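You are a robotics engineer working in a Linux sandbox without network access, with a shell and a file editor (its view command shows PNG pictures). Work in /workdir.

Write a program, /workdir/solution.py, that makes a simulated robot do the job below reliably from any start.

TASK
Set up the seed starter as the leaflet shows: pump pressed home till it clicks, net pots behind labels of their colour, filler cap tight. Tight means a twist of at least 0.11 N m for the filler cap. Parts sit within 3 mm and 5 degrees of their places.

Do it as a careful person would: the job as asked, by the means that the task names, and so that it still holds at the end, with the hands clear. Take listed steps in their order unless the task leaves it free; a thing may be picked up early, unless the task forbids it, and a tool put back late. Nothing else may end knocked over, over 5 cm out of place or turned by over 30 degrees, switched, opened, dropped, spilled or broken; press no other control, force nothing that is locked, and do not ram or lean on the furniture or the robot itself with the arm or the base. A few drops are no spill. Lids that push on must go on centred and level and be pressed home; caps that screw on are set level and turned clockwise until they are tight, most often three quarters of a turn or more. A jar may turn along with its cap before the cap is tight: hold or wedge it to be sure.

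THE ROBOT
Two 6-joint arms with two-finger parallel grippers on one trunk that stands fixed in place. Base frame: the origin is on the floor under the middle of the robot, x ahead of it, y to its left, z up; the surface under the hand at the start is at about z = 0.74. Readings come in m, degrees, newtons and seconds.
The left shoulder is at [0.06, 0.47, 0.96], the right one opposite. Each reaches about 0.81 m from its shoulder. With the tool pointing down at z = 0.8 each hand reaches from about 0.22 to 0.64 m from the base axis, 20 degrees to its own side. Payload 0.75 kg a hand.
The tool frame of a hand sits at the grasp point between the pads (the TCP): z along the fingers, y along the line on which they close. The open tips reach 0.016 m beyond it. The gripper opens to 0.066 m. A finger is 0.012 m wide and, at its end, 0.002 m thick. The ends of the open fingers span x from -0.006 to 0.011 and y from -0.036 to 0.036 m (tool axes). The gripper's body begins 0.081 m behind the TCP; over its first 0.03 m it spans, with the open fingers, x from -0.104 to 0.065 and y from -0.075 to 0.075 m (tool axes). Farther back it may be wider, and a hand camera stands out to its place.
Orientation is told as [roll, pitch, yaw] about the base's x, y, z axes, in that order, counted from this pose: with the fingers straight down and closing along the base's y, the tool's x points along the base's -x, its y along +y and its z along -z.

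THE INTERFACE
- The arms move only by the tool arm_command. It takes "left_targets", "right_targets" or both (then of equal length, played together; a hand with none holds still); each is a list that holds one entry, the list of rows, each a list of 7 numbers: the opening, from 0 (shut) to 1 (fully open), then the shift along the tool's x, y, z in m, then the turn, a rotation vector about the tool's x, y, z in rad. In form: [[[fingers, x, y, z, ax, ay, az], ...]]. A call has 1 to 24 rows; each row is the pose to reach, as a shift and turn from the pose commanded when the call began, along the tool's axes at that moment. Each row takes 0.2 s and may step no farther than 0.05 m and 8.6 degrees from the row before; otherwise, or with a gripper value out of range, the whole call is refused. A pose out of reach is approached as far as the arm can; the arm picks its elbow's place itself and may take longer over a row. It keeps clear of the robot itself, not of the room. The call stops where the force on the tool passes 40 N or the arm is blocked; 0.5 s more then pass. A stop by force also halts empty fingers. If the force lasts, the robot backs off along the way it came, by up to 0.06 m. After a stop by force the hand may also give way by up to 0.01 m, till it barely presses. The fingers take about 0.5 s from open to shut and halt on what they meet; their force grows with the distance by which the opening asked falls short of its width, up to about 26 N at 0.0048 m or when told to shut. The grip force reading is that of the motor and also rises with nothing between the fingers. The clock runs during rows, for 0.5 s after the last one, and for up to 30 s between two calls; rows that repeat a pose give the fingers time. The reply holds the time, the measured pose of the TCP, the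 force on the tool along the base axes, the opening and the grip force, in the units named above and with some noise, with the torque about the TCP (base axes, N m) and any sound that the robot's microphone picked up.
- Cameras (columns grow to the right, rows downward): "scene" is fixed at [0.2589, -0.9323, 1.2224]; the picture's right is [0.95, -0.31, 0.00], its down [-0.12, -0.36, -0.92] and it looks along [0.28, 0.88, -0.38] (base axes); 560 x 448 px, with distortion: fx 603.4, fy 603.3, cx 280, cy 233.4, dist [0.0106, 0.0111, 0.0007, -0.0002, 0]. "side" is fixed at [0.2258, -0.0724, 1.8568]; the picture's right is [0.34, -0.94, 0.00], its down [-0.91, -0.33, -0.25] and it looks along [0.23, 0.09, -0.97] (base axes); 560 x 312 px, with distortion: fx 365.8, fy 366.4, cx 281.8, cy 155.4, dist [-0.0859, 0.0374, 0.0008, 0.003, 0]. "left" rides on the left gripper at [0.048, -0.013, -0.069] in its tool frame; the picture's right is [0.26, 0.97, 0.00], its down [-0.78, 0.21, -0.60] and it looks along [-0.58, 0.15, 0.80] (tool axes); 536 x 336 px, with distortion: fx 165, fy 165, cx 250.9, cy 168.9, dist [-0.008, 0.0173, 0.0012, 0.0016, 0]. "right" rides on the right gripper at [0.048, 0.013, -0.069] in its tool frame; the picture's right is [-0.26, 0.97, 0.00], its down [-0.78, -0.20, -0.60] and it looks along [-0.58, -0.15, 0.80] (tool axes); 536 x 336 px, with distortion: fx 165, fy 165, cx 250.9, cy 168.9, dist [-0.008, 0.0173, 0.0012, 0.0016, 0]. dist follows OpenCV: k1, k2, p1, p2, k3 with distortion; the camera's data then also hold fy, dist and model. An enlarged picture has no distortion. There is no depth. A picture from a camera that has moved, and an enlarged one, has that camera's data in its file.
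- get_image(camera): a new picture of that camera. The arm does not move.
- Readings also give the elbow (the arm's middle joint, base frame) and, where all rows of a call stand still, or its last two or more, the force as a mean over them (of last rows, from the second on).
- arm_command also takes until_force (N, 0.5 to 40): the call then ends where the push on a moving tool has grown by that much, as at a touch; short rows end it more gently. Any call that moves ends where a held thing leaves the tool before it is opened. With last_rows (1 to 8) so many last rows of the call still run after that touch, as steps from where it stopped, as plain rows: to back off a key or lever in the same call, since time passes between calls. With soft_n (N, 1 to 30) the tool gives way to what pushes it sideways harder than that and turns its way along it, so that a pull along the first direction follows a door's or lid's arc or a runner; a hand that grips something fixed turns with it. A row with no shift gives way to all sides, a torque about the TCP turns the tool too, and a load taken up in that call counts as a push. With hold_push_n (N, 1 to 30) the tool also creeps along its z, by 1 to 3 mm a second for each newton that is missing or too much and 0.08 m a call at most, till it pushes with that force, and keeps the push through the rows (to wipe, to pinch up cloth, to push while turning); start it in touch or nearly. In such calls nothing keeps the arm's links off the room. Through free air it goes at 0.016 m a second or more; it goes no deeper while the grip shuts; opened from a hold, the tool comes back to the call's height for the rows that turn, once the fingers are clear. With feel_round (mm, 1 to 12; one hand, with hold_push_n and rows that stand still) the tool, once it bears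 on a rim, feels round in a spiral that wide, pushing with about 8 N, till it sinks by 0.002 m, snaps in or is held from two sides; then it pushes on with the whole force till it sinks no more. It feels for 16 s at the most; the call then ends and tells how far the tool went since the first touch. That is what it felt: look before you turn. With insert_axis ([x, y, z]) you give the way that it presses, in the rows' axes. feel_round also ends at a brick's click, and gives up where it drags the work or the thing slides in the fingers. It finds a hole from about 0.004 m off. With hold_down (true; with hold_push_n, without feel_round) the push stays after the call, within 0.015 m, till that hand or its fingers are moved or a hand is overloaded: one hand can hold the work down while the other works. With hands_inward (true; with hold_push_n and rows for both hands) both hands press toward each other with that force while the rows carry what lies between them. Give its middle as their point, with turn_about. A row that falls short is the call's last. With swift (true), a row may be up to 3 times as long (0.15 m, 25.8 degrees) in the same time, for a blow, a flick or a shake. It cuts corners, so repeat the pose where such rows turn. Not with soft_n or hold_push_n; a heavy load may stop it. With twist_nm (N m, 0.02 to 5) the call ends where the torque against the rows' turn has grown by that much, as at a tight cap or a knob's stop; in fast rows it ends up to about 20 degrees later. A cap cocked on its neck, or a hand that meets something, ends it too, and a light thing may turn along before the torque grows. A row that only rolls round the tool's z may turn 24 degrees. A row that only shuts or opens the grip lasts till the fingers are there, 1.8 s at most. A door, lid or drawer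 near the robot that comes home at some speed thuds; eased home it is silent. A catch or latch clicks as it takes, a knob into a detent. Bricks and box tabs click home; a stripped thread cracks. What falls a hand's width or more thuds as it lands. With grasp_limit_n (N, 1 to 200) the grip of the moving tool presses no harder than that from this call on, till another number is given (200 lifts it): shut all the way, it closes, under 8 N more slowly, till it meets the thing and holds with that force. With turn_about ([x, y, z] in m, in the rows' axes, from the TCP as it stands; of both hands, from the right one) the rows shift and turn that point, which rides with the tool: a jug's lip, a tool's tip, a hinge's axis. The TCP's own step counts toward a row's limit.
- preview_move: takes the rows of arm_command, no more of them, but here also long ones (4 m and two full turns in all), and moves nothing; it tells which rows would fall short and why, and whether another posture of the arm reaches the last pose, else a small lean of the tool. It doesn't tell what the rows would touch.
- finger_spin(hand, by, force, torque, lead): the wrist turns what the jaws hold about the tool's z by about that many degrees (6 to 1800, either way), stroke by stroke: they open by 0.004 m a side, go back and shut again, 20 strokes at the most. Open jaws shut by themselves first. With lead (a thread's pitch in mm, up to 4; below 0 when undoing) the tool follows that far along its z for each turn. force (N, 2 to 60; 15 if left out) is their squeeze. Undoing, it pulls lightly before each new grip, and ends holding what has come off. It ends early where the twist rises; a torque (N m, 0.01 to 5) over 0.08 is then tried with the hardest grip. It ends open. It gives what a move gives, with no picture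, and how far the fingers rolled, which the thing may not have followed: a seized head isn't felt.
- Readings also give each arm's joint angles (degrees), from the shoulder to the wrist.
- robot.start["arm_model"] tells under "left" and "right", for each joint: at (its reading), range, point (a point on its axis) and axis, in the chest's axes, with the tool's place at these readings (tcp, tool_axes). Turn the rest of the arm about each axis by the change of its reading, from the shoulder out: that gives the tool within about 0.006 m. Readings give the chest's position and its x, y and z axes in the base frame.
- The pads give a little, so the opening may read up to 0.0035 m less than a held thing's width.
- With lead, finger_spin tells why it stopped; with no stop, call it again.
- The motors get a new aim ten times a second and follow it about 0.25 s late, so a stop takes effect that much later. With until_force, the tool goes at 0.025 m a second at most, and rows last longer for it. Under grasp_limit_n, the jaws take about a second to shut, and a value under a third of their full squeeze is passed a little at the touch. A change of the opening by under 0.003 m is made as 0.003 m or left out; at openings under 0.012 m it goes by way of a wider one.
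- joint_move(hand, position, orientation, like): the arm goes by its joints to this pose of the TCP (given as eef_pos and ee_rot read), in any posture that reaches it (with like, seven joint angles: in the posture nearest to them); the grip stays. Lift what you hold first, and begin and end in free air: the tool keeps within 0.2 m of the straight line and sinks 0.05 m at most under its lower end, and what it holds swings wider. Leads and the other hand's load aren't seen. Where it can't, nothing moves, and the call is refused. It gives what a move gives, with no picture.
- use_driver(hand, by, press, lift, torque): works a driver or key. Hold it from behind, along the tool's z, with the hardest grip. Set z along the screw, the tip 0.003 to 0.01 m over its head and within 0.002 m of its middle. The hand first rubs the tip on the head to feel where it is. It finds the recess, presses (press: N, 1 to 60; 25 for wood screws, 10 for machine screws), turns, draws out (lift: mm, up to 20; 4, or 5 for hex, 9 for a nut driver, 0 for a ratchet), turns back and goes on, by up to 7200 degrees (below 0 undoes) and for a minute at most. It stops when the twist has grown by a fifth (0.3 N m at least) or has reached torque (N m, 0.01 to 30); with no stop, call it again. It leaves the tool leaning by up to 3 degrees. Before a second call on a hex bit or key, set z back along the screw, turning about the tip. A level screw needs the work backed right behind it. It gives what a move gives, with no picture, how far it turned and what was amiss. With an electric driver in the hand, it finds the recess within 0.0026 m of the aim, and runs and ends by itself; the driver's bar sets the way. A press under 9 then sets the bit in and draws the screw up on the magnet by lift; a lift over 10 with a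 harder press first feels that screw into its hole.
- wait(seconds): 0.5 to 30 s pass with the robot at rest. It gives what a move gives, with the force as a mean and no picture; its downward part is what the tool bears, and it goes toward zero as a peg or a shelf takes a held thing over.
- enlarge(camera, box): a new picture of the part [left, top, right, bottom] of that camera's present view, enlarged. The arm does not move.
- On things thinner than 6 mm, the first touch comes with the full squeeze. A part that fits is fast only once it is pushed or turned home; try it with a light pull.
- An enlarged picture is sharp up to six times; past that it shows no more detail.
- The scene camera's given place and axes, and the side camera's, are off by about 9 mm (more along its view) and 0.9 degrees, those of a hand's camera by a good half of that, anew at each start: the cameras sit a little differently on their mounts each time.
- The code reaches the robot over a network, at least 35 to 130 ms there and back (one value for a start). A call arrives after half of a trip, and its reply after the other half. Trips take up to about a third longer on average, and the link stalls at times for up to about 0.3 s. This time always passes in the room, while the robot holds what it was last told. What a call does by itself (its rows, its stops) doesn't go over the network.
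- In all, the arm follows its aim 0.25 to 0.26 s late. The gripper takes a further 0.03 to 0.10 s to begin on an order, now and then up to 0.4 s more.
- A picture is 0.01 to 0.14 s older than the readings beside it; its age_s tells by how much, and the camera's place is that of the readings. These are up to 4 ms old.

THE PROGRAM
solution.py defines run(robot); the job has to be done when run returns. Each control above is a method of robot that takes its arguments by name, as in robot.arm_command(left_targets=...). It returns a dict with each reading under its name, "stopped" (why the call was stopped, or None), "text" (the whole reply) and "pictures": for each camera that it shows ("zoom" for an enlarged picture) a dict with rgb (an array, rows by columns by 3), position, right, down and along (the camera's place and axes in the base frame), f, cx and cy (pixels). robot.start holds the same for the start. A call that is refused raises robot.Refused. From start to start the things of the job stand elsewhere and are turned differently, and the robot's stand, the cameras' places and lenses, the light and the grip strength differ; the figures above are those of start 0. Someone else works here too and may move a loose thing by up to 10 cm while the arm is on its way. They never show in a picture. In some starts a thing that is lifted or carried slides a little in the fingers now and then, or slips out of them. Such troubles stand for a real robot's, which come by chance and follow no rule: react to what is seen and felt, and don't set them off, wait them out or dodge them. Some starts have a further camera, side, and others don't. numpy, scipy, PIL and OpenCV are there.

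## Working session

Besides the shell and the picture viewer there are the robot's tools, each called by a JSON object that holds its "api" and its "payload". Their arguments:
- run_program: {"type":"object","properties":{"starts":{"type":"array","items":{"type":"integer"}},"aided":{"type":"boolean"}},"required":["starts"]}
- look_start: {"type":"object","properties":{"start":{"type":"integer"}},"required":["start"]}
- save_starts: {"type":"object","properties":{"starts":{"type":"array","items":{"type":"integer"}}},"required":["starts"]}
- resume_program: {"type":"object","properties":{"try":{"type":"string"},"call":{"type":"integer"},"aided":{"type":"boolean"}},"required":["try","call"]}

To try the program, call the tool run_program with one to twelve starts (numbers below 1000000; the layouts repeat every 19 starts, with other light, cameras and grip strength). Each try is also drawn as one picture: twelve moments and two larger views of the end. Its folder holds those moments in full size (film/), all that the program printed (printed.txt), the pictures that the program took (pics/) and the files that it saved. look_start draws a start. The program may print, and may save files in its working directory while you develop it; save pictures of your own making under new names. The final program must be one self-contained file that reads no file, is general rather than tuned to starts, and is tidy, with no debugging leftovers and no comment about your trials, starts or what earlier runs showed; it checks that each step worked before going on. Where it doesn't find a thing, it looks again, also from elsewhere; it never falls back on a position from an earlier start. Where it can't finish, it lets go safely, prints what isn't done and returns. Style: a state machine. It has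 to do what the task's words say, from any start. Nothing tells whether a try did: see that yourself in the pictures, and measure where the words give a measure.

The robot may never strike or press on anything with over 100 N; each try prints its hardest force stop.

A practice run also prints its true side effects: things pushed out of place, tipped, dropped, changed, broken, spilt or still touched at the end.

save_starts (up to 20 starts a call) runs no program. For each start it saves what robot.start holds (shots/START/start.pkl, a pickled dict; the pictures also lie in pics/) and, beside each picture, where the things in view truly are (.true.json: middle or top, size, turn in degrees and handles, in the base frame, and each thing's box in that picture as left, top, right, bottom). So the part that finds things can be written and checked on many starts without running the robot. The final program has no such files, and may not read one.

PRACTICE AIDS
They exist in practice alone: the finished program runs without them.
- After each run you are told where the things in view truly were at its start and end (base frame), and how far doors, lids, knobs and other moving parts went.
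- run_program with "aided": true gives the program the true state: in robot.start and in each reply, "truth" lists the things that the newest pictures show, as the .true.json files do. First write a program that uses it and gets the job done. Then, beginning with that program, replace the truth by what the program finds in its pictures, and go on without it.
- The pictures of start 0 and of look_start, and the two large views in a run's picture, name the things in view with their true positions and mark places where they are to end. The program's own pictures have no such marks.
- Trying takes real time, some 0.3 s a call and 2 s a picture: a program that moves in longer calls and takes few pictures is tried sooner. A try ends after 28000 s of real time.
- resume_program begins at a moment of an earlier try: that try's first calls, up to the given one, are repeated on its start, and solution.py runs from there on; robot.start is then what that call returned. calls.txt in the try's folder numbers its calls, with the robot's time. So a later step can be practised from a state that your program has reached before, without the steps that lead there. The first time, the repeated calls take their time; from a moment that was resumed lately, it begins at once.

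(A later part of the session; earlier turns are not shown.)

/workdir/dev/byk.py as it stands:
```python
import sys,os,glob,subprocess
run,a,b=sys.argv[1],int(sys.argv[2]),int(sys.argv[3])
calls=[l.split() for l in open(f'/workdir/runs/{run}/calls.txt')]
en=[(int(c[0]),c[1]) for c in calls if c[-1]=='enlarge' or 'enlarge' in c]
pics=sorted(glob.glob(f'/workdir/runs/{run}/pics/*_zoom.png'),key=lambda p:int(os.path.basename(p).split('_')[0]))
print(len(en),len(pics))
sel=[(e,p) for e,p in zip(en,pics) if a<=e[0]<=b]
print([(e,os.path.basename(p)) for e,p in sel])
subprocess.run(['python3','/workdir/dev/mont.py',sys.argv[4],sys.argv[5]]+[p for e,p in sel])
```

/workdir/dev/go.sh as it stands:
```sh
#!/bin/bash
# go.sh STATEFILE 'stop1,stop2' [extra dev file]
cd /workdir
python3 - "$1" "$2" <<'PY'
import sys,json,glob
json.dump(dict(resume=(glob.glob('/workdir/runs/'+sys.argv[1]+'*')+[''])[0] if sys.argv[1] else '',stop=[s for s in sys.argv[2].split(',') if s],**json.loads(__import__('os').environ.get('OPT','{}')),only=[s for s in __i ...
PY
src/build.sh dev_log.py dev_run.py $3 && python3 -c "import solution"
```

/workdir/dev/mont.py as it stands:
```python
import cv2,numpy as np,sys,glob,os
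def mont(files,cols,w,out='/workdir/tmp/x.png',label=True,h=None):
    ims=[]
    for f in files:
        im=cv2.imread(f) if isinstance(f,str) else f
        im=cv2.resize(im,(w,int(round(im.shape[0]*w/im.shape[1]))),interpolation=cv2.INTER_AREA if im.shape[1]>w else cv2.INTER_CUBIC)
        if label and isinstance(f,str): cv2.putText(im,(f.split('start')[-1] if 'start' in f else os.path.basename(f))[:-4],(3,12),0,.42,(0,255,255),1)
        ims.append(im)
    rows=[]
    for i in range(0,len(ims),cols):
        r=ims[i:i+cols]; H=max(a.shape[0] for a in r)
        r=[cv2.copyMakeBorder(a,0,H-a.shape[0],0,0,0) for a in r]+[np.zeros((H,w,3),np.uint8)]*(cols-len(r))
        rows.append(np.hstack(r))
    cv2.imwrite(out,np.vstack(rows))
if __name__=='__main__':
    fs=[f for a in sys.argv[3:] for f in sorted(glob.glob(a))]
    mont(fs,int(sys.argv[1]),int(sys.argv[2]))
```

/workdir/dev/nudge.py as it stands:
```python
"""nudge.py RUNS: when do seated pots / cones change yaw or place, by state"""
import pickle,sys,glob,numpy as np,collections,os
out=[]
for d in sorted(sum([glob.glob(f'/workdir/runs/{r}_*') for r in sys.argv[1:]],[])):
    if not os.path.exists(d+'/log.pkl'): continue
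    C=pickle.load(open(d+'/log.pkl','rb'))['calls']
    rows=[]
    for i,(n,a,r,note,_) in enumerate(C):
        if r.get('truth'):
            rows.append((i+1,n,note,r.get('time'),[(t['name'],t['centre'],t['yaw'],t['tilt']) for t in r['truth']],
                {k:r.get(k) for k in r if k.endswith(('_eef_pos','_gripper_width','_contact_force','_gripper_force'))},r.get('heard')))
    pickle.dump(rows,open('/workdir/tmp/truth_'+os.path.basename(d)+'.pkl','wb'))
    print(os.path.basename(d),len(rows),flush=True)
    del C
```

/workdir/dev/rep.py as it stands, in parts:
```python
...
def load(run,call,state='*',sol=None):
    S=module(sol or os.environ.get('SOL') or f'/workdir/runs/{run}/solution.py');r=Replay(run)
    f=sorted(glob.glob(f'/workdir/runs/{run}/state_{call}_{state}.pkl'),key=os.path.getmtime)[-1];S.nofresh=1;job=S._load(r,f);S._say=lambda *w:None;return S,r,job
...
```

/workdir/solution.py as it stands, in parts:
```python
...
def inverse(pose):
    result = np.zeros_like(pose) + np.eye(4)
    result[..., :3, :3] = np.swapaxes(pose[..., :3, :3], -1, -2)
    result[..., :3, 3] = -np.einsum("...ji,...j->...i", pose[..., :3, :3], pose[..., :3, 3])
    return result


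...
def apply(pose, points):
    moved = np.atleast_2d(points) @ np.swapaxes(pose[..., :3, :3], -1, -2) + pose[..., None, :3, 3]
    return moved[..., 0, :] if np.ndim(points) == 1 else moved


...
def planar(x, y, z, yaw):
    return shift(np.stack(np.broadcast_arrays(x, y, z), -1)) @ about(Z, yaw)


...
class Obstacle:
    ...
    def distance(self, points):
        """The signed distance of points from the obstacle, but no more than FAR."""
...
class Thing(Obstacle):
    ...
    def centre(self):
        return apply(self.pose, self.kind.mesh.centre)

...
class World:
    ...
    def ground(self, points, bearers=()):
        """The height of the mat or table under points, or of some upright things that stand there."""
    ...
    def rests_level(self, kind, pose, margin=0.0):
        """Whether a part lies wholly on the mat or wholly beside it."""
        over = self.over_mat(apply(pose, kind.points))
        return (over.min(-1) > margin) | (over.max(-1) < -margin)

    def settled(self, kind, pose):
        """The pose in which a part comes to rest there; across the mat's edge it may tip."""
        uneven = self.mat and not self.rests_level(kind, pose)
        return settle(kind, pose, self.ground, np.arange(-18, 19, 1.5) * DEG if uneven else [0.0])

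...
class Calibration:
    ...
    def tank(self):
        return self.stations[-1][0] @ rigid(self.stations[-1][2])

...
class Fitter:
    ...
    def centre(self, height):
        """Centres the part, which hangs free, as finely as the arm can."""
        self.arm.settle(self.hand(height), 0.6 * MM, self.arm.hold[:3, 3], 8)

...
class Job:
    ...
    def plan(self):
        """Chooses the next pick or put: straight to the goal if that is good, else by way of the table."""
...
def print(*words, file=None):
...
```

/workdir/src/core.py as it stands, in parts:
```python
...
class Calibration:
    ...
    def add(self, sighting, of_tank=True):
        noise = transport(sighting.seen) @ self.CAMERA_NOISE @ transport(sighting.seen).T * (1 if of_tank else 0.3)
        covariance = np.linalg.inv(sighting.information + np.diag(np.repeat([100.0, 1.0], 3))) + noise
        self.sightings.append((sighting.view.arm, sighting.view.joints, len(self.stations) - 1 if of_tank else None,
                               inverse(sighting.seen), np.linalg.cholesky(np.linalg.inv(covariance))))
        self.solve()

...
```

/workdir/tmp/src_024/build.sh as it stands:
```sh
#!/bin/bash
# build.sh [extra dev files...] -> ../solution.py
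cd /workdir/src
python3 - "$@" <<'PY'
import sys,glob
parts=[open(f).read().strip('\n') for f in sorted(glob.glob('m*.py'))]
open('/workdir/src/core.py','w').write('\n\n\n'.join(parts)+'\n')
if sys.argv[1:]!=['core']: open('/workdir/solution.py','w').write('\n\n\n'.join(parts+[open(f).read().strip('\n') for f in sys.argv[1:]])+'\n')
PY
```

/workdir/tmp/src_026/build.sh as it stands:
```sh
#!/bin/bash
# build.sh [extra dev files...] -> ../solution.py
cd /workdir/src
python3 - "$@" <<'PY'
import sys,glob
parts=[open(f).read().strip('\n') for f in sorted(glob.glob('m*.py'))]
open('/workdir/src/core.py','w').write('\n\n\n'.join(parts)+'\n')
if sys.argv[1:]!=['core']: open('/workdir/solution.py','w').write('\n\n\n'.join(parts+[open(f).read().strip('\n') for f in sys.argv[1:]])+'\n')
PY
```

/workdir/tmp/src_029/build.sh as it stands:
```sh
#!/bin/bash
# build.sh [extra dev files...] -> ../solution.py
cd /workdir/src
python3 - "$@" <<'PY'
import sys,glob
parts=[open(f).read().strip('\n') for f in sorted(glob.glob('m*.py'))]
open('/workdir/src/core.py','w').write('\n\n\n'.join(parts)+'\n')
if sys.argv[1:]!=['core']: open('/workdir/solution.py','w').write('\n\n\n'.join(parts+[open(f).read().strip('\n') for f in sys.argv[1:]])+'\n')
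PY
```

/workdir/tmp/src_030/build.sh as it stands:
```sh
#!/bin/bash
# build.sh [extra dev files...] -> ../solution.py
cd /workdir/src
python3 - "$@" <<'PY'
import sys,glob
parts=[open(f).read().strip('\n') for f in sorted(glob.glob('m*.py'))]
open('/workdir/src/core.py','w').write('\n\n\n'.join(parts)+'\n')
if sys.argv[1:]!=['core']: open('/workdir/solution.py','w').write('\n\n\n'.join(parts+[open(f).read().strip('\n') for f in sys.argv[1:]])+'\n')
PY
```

```bash
cd /workdir; cat src/m5_world.py; sed -n 125,185p src/m9_planning.py
```

```text
# ----------------------------------------------------------------------------- the world

FAR = 50 * MM
CELL = 2.5 * MM
CELLS = grid(np.arange(252) * CELL + 0.19, np.arange(-248, 248) * CELL, [0.0]).reshape(252, -1, 3)


@dataclass(eq=False)
class Obstacle:
    solids: list
    pose: np.ndarray

    def distance(self, points):
        """The signed distance of points from the obstacle, but no more than FAR."""
        local = apply(inverse(self.pose), points)
        solids = np.array(self.solids)
        low, high = (solids[:, :3] - solids[:, 3:6]).min(0) - FAR, (solids[:, :3] + solids[:, 3:6]).max(0) + FAR
        near = ((local > low) & (local < high)).all(-1)
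        distance = np.full(near.shape, FAR)
        if near.any():
            distance[near] = np.minimum(np.min([block_distance(solid, local[near]) for solid in solids], 0), FAR)
        return distance


class Thing(Obstacle):
    """A part of the kit, where it is believed to be."""

    def __init__(self, kind, pose, riders=()):
        super().__init__(kind.solids, pose)
        self.kind, self.riders = kind, list(riders)

    def move_to(self, pose):
        """Changes the pose, and that of the parts which are fitted to this one."""
        for rider in self.riders:
            rider.pose = pose @ inverse(self.pose) @ rider.pose
        self.pose = pose

    @property
    def centre(self):
        return apply(self.pose, self.kind.mesh.centre)

    @property
    def points(self):
        return apply(self.pose, self.kind.points)


TABLE = Obstacle([block(400, 900, 0, 500, TABLE_TOP / MM, 600)], np.eye(4))
ROBOT_BASE = Obstacle([block(200, 700, 0, 700, 775), block(120, 700, 0, 700, 1300)], np.eye(4))
UNSURVEYED = Obstacle([block(400, 800, 0, 700, 895, 600), block(100, 800, 0, 700, 1100, 800)], np.eye(4))
POST_HOLDER = [block(20, 16, 0, 0, 14)]
HAND_SOLIDS = [block(30, 58, 20, -90, 0), block(80, 75, 40, -150, -85, -28), rod(40, -250, -150)]
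FOREARM_RADIUS = 45 * MM


class World:
    """What stands on the table, and how much room it leaves to the arms."""

    def __init__(self, arms):
        self.arms = arms
        self.things, self.holders, self.doubts, self.misses = [], [], [], []
        self.fixtures = [TABLE, ROBOT_BASE, UNSURVEYED]
        self.mat = self.leaflet = None
        self.table = np.ones(CELLS.shape[:2], bool)

    def over_mat(self, points):
        """How far within the mat's edge points lie, seen from above."""
        local = apply(inverse(self.mat.pose), points)
        return (self.mat.solids[0][3:5] - np.abs(local[..., :2])).min(-1)

    def ground(self, points, bearers=()):
        """The height of the mat or table under points, or of some upright things that stand there."""
        height = np.where(self.over_mat(points) > 0, MAT_TOP, TABLE_TOP) if self.mat else MAT_TOP + 0 * points[..., Z]
        for bearer in bearers:
            local = apply(inverse(bearer.pose), points) * [1, 1, 0]
            for solid in bearer.solids:
                under = block_distance(solid, local + solid[Z] * UP) < 0
                height = np.where(under, np.maximum(height, bearer.pose[Z, 3] + solid[Z] + solid[5]), height)
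        return height

    def rests_level(self, kind, pose, margin=0.0):
        """Whether a part lies wholly on the mat or wholly beside it."""
        over = self.over_mat(apply(pose, kind.points))
        return (over.min(-1) > margin) | (over.max(-1) < -margin)

    def settled(self, kind, pose):
        """The pose in which a part comes to rest there; across the mat's edge it may tip."""
        uneven = self.mat and not self.rests_level(kind, pose)
        return settle(kind, pose, self.ground, np.arange(-18, 19, 1.5) * DEG if uneven else [0.0])

    def phantom(self, kind, pose):
        """Whether a hand has twice failed to take a part that seemed to be in this pose."""
        centre = apply(pose, kind.mesh.centre)
        return sum(miss.kind is kind and length(miss.centre - centre) < 10 * MM
                   and lean_of(inverse(pose) @ miss.pose) < 0.5 for miss in self.misses) > 1

    def others(self, thing):
        return [other for other in self.things if other is not thing]

    def holder(self, thing):
        return next((arm for arm in self.arms if arm.held is thing), None)

    def obstacles(self, ignore=()):
        limbs = [limb for arm in self.arms if arm not in ignore
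                 for limb in (Obstacle(HAND_SOLIDS, arm.hand()), Obstacle([rod(45, 0, 300)], arm.forearm()))]
        return [obstacle for obstacle in self.fixtures + self.holders + self.things + limbs if obstacle not in ignore]

    def rooms(self, arm, joints, opening=None, ignore=()):
        """Per obstacle and set of joints, the distance from the arm; with its load, unless an opening is given."""
        own = [finger_points(max(arm.width, arm.opening) if opening is None else opening), BODY_POINTS]
        if arm.held and opening is None:
            own.append(apply(arm.hold, arm.held.kind.points))
        forearm = apply(arm.forearm(joints), np.outer([0.2, 0.25, 0.3], UP))
        points = np.concatenate([forearm, apply(arm.hand(joints), np.vstack(own))], -2)
        swell = np.zeros(points.shape[-2])
        swell[:3], swell[3 + len(own[0]):][:len(BODY_POINTS)] = FOREARM_RADIUS, BODY_SWELL
        distances = [obstacle.distance(points) for obstacle in self.obstacles((*ignore, arm, arm.held))]
        return np.array([np.where(distance < FAR, distance - swell, FAR).min(-1) for distance in distances])

    def room(self, arm, joints, opening=None, ignore=()):
        return self.rooms(arm, joints, opening, ignore).min(0)

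    def route(self, arm, goal, margin=22 * MM):
        """Joint angles that lead to the goal, with the shoulder raised as far as the way needs; or None."""
        best, best_room = None, -np.inf
        for lift in np.array([0, 4, 8, 13, 19, 26, 35]) * DEG:
            ends = [arm.joints, goal]
            raised = [end - np.eye(6)[1] * np.clip(end[1] - JOINTS_LOW[1], 0, lift) for end in ends]
            path = joint_path(arm, [ends[0], *raised, ends[1]])
            room = self.room(arm, path)
            along = np.r_[0, np.cumsum(length(np.diff(arm.hand(path)[:, :3, 3], axis=0)))]
            needed = np.minimum(margin, np.minimum(room[0] + 0.15 * along, room[-1] + 0.15 * (along[-1] - along)))
            spare = (room - needed).min()
            if spare > -3 * MM:
                return path[1:]
            if spare > best_room and room.min() > min(6 * MM, room[0] - MM, room[-1] - MM):
                best, best_room = path[1:], spare
        return best

    def travel(self, arm, goal):
        """Takes the arm through free air to the given joint angles."""
        arm.regain_aim()
        path = self.route(arm, goal)
        if path is None:
            raise Trouble(f"no free way for the {arm.side} arm")
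        arm.bias = np.zeros(6)
        if arm.follow(path, rest=1):
            raise Trouble(f"the {arm.side} arm was stopped on its way: {arm.reply['stopped']}")


def settle(kind, pose, ground, angles):
    """The part lowered onto the ground, and tipped by those of the angles that bring its weight lowest."""
    weight, turns = apply(pose, kind.points.mean(0)), grid([0], [0], [0], angles, angles, [0])
    poses = shift(weight) @ rigid(turns) @ shift(-weight) @ pose
    points = apply(poses, kind.mesh.vertices if len(turns) == 1 else kind.points)
    rises = (ground(points) - points[..., Z]).max(1)
    best = np.argmin(rises + 0.002 * length(turns))
    return shift(rises[best] * UP) @ poses[best]


def cell_values(values, points):
    """What a map over all cells, or over every so many of them, holds under points."""
    cells = np.round((points - CELLS[0, 0])[..., :2] / CELL * len(values) / len(CELLS)).astype(int)
    return values[tuple(np.moveaxis(cells.clip(0, np.subtract(values.shape, 1)), -1, 0))]


def joint_path(arm, corners):
    """Joint angles along straight lines between corners, a row apart; slower downward, where a hit would be hard."""
    path = [corners[0]]
    for start, end in zip(corners, corners[1:]):
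        hands = arm.hand(np.linspace(start, end, 9))
        steps = pose_change(hands[:-1], hands[1:])
        rows = np.max([length(steps[:, :3]) / (28 * MM if arm.held else 36 * MM), -steps[:, Z] / (15 * MM),
                       length(steps[:, 3:]) / (7.5 * DEG)])
        path += list(np.linspace(start, end, int(np.ceil(8 * rows - 1e-6)) + 1)[1:])
    return np.array(path + [corners[-1]] * (len(path) == 1))
            usable = (clear > 10 * MM) & world.rests_level(kind, poses, 6 * MM)
            costs = np.where(usable, 5 * np.exp(-clear / 0.015), np.inf)
            for home in WORK_SPOTS:
                ranks = costs + 10 * length(spots[:, :2] - home)
                for _ in range(1 if len(turns) > 6 else 3):
                    best = ranks.argmin()
                    if np.isfinite(ranks[best]):
                        berths.append(Berth(poses[best], toll=toll + 4 * (rest[Z, Z] < 0.9), cost=costs[best]))
                    ranks[length(spots - spots[best]) < 50 * MM] = np.inf
    return berths


def tank_goal(world, tank):
    """Where both hands reach the tank from above: level, in the middle and square to the robot."""
    across = np.c_[CELLS[:, 0, X], np.zeros((len(CELLS), 2))]
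    edge = across[np.argmax(world.over_mat(across) > 0), X]
    x = min(0.31, edge - 82 * MM) if edge > 0.365 else max(0.31, edge + 72 * MM)
    return planar(x, 0, world.ground(np.array([x, 0, 0])), np.copysign(np.pi / 2, yaw_of(tank.pose)))


def plan_tank_way(world, tank):
    """Poses along which the tank can slide to its goal, and the parts that stand in the way; or None."""
    goal = tank_goal(world, tank)
    outline = np.vstack([section(125, 64, 10, 10), block_points([block(120, 60, 0, 10, 10)], 15 * MM)])
    obstacles = world.obstacles((tank, *tank.riders, TABLE, world.mat, *world.arms))
    loose = np.array([obstacle in world.things and obstacle.kind is not POST for obstacle in obstacles])
    progress = np.linspace(0, 1, 41)
    best, least = None, np.inf
    variants = grid([0, -0.03, 0.03, -0.06, 0.06], [0, -0.015, 0.015], [0.1, 0.25, 0.45], [0.3, 0.5])
    for bend, aside, begin, span in variants:
        places = tank.pose[:3, 3] + np.outer(progress, goal[:3, 3] + [0, aside, 0] - tank.pose[:3, 3])
        places[:, Y] += bend * np.sin(np.pi * progress)
        yaws = yaw_of(tank.pose) + wrap(yaw_of(goal) - yaw_of(tank.pose)) * np.clip((progress - begin) / span, 0, 1)
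        way = planar(places[:, X], places[:, Y], world.ground(places), yaws)
        rooms = np.array([obstacle.distance(apply(way, outline)).min(1) for obstacle in obstacles])
        grazed = rooms.min(1) < np.minimum(18 * MM, rooms[:, 0] - 3 * MM)
        cost = (np.where(grazed, np.where(loose, 1, np.inf), 0.3 * np.exp(-rooms.min(1) / 0.02)).sum()
                + 10 * abs(bend) + 25 * abs(aside) + 0.3 * begin - 0.2 * span)
        if cost < least:
            best, least = (way, [obstacle for obstacle, hit in zip(obstacles, grazed) if hit]), cost
    return best


def plan_pull(world, tank, way):
    """The arm and grip that take the tank farthest along its way, and the number of poses that they reach."""
    options, berth = [], Berth(tank.pose, rise=0.0)
    for arm in world.arms:
        for grip in TANK.grips:
            hands = way @ grip.pose
            first = access_cost(world, arm, tank, berth, grip, hands[:1])[0]
            if np.isfinite(first):
                joints = arm.solve(hands)
                costs = np.maximum(reach_cost(arm, hands), strain(arm.solve(hands @ shift(-UP * STANDOFF))))
                fine = (costs < 6) & (world.room(arm, joints, grip.width, (tank, *tank.riders, *world.arms)) > 8 * MM)
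                fine[1:] &= np.abs(np.diff(joints, axis=0)).max(1) < 15 * DEG
                count = np.append(fine, False).argmin()
                if count > 4:
                    shortfall = 15 * (1 - count / len(way)) + 4 * (count < len(way))
                    cost = first + costs[:count].mean() + grip.cost + shortfall
                    options.append((Move(arm, grip, berth, tank.pose, cost), count))
    return min(options, key=lambda option: option[0].cost, default=None)
```

```bash
cd /workdir; dev/go.sh '' '' >/dev/null; cat dev/rep.py | head -40; ls runs/029_start196/ | grep -E "plan" | sort -t_ -k2 -n | tr '\n' ' '; grep -E "^#.* plan " runs/029_start196/trace.txt | cut -c1-50 | tr '\n' ';'
```

```text
"""rep.py RUN [first_call] : replays a run offline from the state at first_call using that run's own solution.py (or SOL env)"""
import sys,os,glob,pickle,types,runpy,numpy as np,cv2
sys.path.insert(0,'/workdir/dev');import mont
np.set_printoptions(precision=2,suppress=True,linewidth=190)
def module(path):
    m=types.ModuleType('<run_path>');sys.modules['<run_path>']=m;exec(compile(open(path).read(),path,'exec'),m.__dict__);return m
class End(Exception): pass
class Replay:
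    class Refused(Exception): pass
    def __init__(s,run):
        s.L=pickle.load(open(f'/workdir/runs/{run}/log.pkl','rb'));s.start=s.L['start'];s.first=s.L.get('first',0);s.count=s.first;s.sights=[];s.truth=None
    def __getattr__(s,name):
        if name not in('arm_command','enlarge','wait','joint_move','get_image'): raise AttributeError(name)
        def call(**k):
            i=s.count-s.first
            if i>=len(s.L['calls']) or s.L['calls'][i][0]!=name: raise End(f'at {s.count}')
            s.count+=1;r=dict(s.L['calls'][i][2]);r['pictures']={c:{**p,'rgb':cv2.imdecode(p['rgb'],1)} for c,p in r['pictures'].items()};s.truth=r.get('truth') or s.truth;return r
        return call
def load(run,call,state='*',sol=None):
    S=module(sol or os.environ.get('SOL') or f'/workdir/runs/{run}/solution.py');r=Replay(run)
    f=sorted(glob.glob(f'/workdir/runs/{run}/state_{call}_{state}.pkl'),key=os.path.getmtime)[-1];S.nofresh=1;job=S._load(r,f);S._say=lambda *w:None;return S,r,job
def draw(S,v,mesh,seen,im=None,col=(255,0,0),s=1,n=150):
    if im is None: im=cv2.resize(v.rgb,None,fx=s,fy=s,interpolation=cv2.INTER_CUBIC)
    P,_,_=S.Tracer(v,mesh,masked=False).outline(seen,n);A=S.apply(seen,P)
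    for u in (v.pixels(A[A[:,2]>.01])+.5)*s-.5:
        if abs(u).max()<5000: cv2.circle(im,tuple(int(round(a*16)) for a in u),12,col,-1,cv2.LINE_AA,4)
    return im
def show(ims,cols,w): mont.mont([np.ascontiguousarray(i[:,:,::-1]) for i in ims],cols,w)
if __name__=='__main__':
    run=sys.argv[1];want=[int(a) for a in sys.argv[2:]];ims=[]
    states=sorted({int(os.path.basename(f).split('_')[1]) for f in glob.glob(f'/workdir/runs/{run}/state_*')})
    for c in want:
        S,r,job=load(run,max(s for s in states if s<c))
        try:
            while r.count<c: job.step()
        except Exception as e: pass
        p=r.L['calls'][c-1-r.first][2]['pictures']['zoom'];im=cv2.imdecode(p['rgb'],1)
        for (n,k,g),col in zip([x for x in r.sights if x[0]==c],[(255,0,0),(0,255,0),(255,255,0),(0,255,255)]*3): draw(S,g.view,k.mesh,g.seen,im,col)
        cv2.putText(im,str(c),(3,16),0,.6,(255,255,0),2);ims.append(im)
    show(ims,min(3,len(ims)) if len(ims)!=4 else 2,440 if len(ims)>4 or len(ims)==3 else 536)
state_99_plan.pkl state_109_plan.pkl state_119_plan.pkl state_201_plan.pkl state_214_plan.pkl state_224_plan.pkl state_237_plan.pkl state_282_plan.pkl state_294_plan.pkl state_304_plan.pkl state_314_plan.pkl state_334_plan.pkl state_345_plan.pkl state_368_plan.pkl state_378_plan.pkl state_392_plan.pkl state_402_plan.pkl state_420_plan.pkl state_430_plan.pkl state_447_plan.pkl state_457_plan.pkl state_477_plan.pkl state_487_plan.pkl state_505_plan.pkl state_516_plan.pkl state_536_plan.pkl state_549_plan.pkl state_584_plan.pkl state_596_plan.pkl state_616_plan.pkl state_628_plan.pkl state_648_plan.pkl state_658_plan.pkl state_804_plan.pkl state_819_plan.pkl state_849_plan.pkl state_859_plan.pkl #99 t155 plan deck ;#109 t172 plan deck ;#119 t189 plan dome ;#201 t313 plan dome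 ;#214 t339 plan dome ;#224 t357 plan dome ;#237 t380 plan dome ;#282 t467 plan pump ;#294 t490 plan pump ;#304 t507 plan pump ;#314 t522 plan pump ;#334 t547 plan deck ;#345 t563 plan deck ;#368 t590 plan green net pot ;#378 t606 plan green net pot ;#392 t625 plan purple net pot ;#402 t641 plan purple net pot ;#420 t663 plan orange net pot ;#430 t679 plan orange net pot ;#447 t701 plan peat cone ;#457 t719 plan peat cone ;#477 t744 plan peat cone ;#487 t761 plan peat cone ;#505 t783 plan peat cone ;#516 t802 plan peat cone ;#536 t827 plan dome ;#549 t852 plan dome ;#584 t902 plan dome ;#596 t926 plan dome ;#616 t951 plan dome ;#628 t974 plan dome ;#648 t998 plan filler cap ;#658 t1013 plan filler cap ;#804 t1215 plan lamp post ;#819 t1243 plan lamp post ;#849 t1279 plan lamp hood ;#859 t1293 plan lamp hood ;
```

```bash
cd /workdir; cat > dev/adj.py <<'E'
"""adj.py: can a small part that lies against the tank be planned for?"""
import rep,sys,numpy as np,time,collections
rng=np.random.default_rng(int(sys.argv[1]));t0=time.time()
res=collections.defaultdict(list)
for call in (282,368,447,536,648):
    for n in range(int(sys.argv[2])):
        if n==0: S,r,job=rep.load('029_start196',call,'plan','/workdir/solution.py')
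        part,kind,w=job.part,job.part.kind,job.world
        for _ in range(100):
            rest=kind.rests[1] if rng.random()<.8 else kind.rests[2 if kind is not S.PUMP else 1]
            a=rng.uniform(0,2*np.pi);way=np.array([np.cos(a),np.sin(a),0]);yaw=rng.uniform(0,2*np.pi);gap=rng.choice([0,0,4,10])*S.MM
            for d in np.arange(.2,.05,-.001):
                p=job.tank.centre*[1,1,0]+d*way;pose=w.settled(kind,S.planar(p[0],p[1],w.ground(p),yaw)@rest) if w.rests_level(kind,S.planar(p[0],p[1],0,yaw)@rest) else S.planar(p[0],p[1],w.ground(p),yaw)@rest
                if job.tank.distance(S.apply(pose,kind.points)).min()<gap+.001: break
            part.pose=w.settled(kind,pose)
            if min(o.distance(part.points).min() for o in w.things if o is not part and o is not job.tank)>.015 and part.centre[0]>.205: break
        try: got=job.plan();cost=job.move.cost
        except S.Trouble: cost=np.inf
        loc=S.apply(S.inverse(job.tank.pose),part.centre)*1000
        side='front' if loc[1]<-64 else 'back' if loc[1]>64 else 'end'
        res[kind.name].append((side,round(gap*1000),round(float(cost),1)))
    print(kind.name,sum(np.isinf(x[2]) for x in res[kind.name]),'of',len(res[kind.name]),sorted(res[kind.name]),'%.0fs'%(time.time()-t0),flush=True)
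E
cd dev; ./L adj.py 0 14
```

```text
pump 6 of 14 [('back', 0, 27.2), ('back', 0, 27.6), ('back', 4, 27.3), ('back', 10, 26.4), ('end', 0, 15.5), ('end', 0, 28.6), ('front', 0, 27.3), ('front', 0, 27.6), ('front', 0, inf), ('front', 0, inf), ('front', 4, inf), ('front', 4, inf), ('front', 10, inf), ('front', 10, inf)] 63s
green net pot 2 of 14 [('back', 0, 17.0), ('back', 0, 24.4), ('back', 0, 26.5), ('back', 10, 20.0), ('back', 10, 21.4), ('end', 0, 5.8), ('end', 10, 7.3), ('end', 10, 7.8), ('end', 10, 16.5), ('end', 10, 16.8), ('end', 10, 22.3), ('front', 0, inf), ('front', 10, 6.9), ('front', 10, inf)] 100s
peat cone 6 of 14 [('back', 0, 9.8), ('back', 0, 26.3), ('back', 0, 37.4), ('back', 4, 27.8), ('back', 10, 15.9), ('end', 0, 15.1), ('end', 10, 9.6), ('end', 10, 22.7), ('front', 0, inf), ('front', 0, inf), ('front', 0, inf), ('front', 4, inf), ('front', 10, inf), ('front', 10, inf)] 146s
dome 3 of 14 [('back', 0, 16.6), ('back', 0, 17.4), ('back', 0, 19.1), ('back', 4, 15.4), ('back', 10, 10.1), ('back', 10, 17.1), ('end', 4, 17.4), ('end', 10, 6.4), ('end', 10, 8.2), ('end', 10, 14.9), ('front', 4, 30.7), ('front', 4, inf), ('front', 4, inf), ('front', 10, inf)] 170s
filler cap 9 of 14 [('back', 0, inf), ('back', 10, 17.1), ('back', 10, 36.9), ('end', 0, 30.8), ('end', 0, 31.2), ('end', 4, 27.2), ('front', 0, inf), ('front', 0, inf), ('front', 4, inf), ('front', 4, inf), ('front', 10, inf), ('front', 10, inf), ('front', 10, inf), ('front', 10, inf)] 197s
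```

```bash
cd /workdir; python3 dev/mont.py 2 800 runs/030_start221/pics/000_scene.png runs/030_start221/pics/000_side.png runs/030_start221/film/11_3245s.png runs/030_start221/pics/549_zoom.png
```

```text
(no output)
```

View /workdir/tmp/x.png

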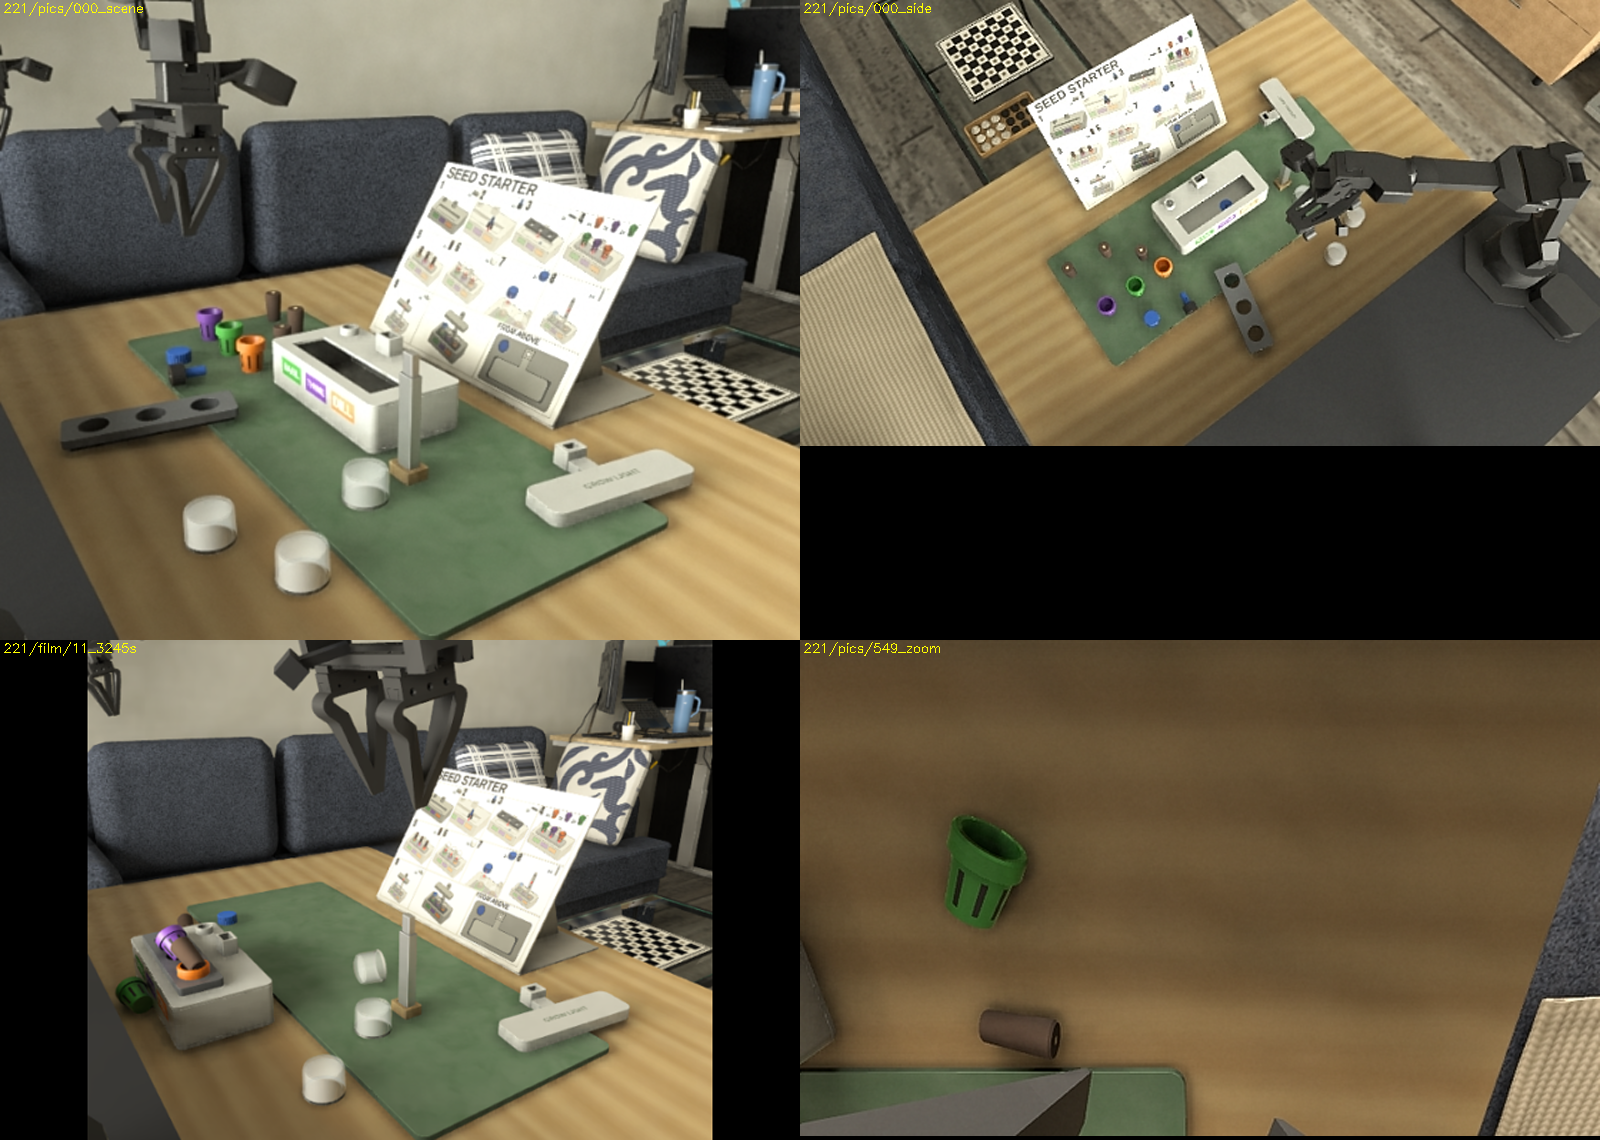

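```bash
cd /workdir; ls runs/024_start75 | head -3; dev/L dev/nudge.py 024 >/dev/null; cat > tmp/q4.py <<'E'
import pickle,glob
for f in glob.glob('/workdir/tmp/truth_024*.pkl')+glob.glob('/workdir/tmp/oldtruth/*.pkl'):
    seen=set()
    for r in pickle.load(open(f,'rb')):
        for t in r[4]:
            if t[1][0]<.215 and .7<t[1][2]<.8 and (t[0],tuple(t[1])) not in seen: seen.add((t[0],tuple(t[1])));print(f[-16:-4],r[0],t)
E
dev/L tmp/q4.py | head -20; python3 dev/byk.py 030_start221 1500 1560 4 400 | cut -c1-200; grep -n "ROBOT_BASE\|CELLS" src/m*.py | cut -c1-170
```

```text
calls.txt
film
film.png
027_start165 520 ('peat cone', [0.16, 0.251, 0.752], 35.0, 87)
556 556
[((1501, '2343.9'), '1573_zoom.png'), ((1504, '2349.7'), '1576_zoom.png'), ((1508, '2359.8'), '1580_zoom.png'), ((1512, '2369.1'), '1584_zoom.png'), ((1515, '2375.5'), '1587_zoom.png'), ((1518, '2379.
src/m5_world.py:5:CELLS = grid(np.arange(252) * CELL + 0.19, np.arange(-248, 248) * CELL, [0.0]).reshape(252, -1, 3)
src/m5_world.py:48:ROBOT_BASE = Obstacle([block(200, 700, 0, 700, 775), block(120, 700, 0, 700, 1300)], np.eye(4))
src/m5_world.py:61:        self.fixtures = [TABLE, ROBOT_BASE, UNSURVEYED]
src/m5_world.py:63:        self.table = np.ones(CELLS.shape[:2], bool)
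src/m5_world.py:162:    cells = np.round((points - CELLS[0, 0])[..., :2] / CELL * len(values) / len(CELLS)).astype(int)
src/m6_views.py:32:        plane = np.c_[camera[:3, Y] * CELL, camera[:3, X] * CELL, apply(camera, CELLS[0, 0] + height * UP)]
src/m8_finding.py:26:        votes = np.zeros(CELLS.shape[:2] + (2,), np.float32)
src/m8_finding.py:30:                votes += cv2.warpPerspective(ballot, np.linalg.inv(view.homography(height)), CELLS.shape[1::-1])
src/m8_finding.py:38:        return [CELLS[labels == label] for label in np.flatnonzero(areas > area) if label]
src/m8_finding.py:64:            places = [CELLS[near].reshape(-1, 3)[score[near].argmax()] for score in scores]
src/m8_finding.py:68:            best[length(CELLS - CELLS[row, column]) < max(22 * MM, 0.5 * kind.mesh.radius)] = 0
src/m8_finding.py:117:        ground = partial(cell_values, self.world.ground(CELLS, bearers))
src/m8_finding.py:196:               if cells[:, X].max() > CELLS[-3, 0, X] and abs(cells[:, Y].mean() - middle) < 0.35]
src/m8_finding.py:207:    table = np.zeros(CELLS.shape[:2], np.uint8)
src/m8_finding.py:208:    cv2.fillConvexPoly(table, cv2.convexHull(np.int32(np.round((cells - CELLS[0, 0]) / CELL))[:, 1::-1].copy()), 1)
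src/m8_finding.py:209:    return (cv2.erode(table, np.ones((11, 11))) > 0) & (leaflet.distance(CELLS + TABLE_TOP * UP) > 2 * MM)
src/m8_finding.py:220:    world.table, world.fixtures = find_table(chart, world.leaflet), [TABLE, ROBOT_BASE, mat, world.leaflet]
src/m9_planning.py:114:    kind, floor = thing.kind, CELLS[::2, ::2] + (MAT_TOP + 6 * MM) * UP
src/m9_planning.py:139:    across = np.c_[CELLS[:, 0, X], np.zeros((len(CELLS), 2))]
```

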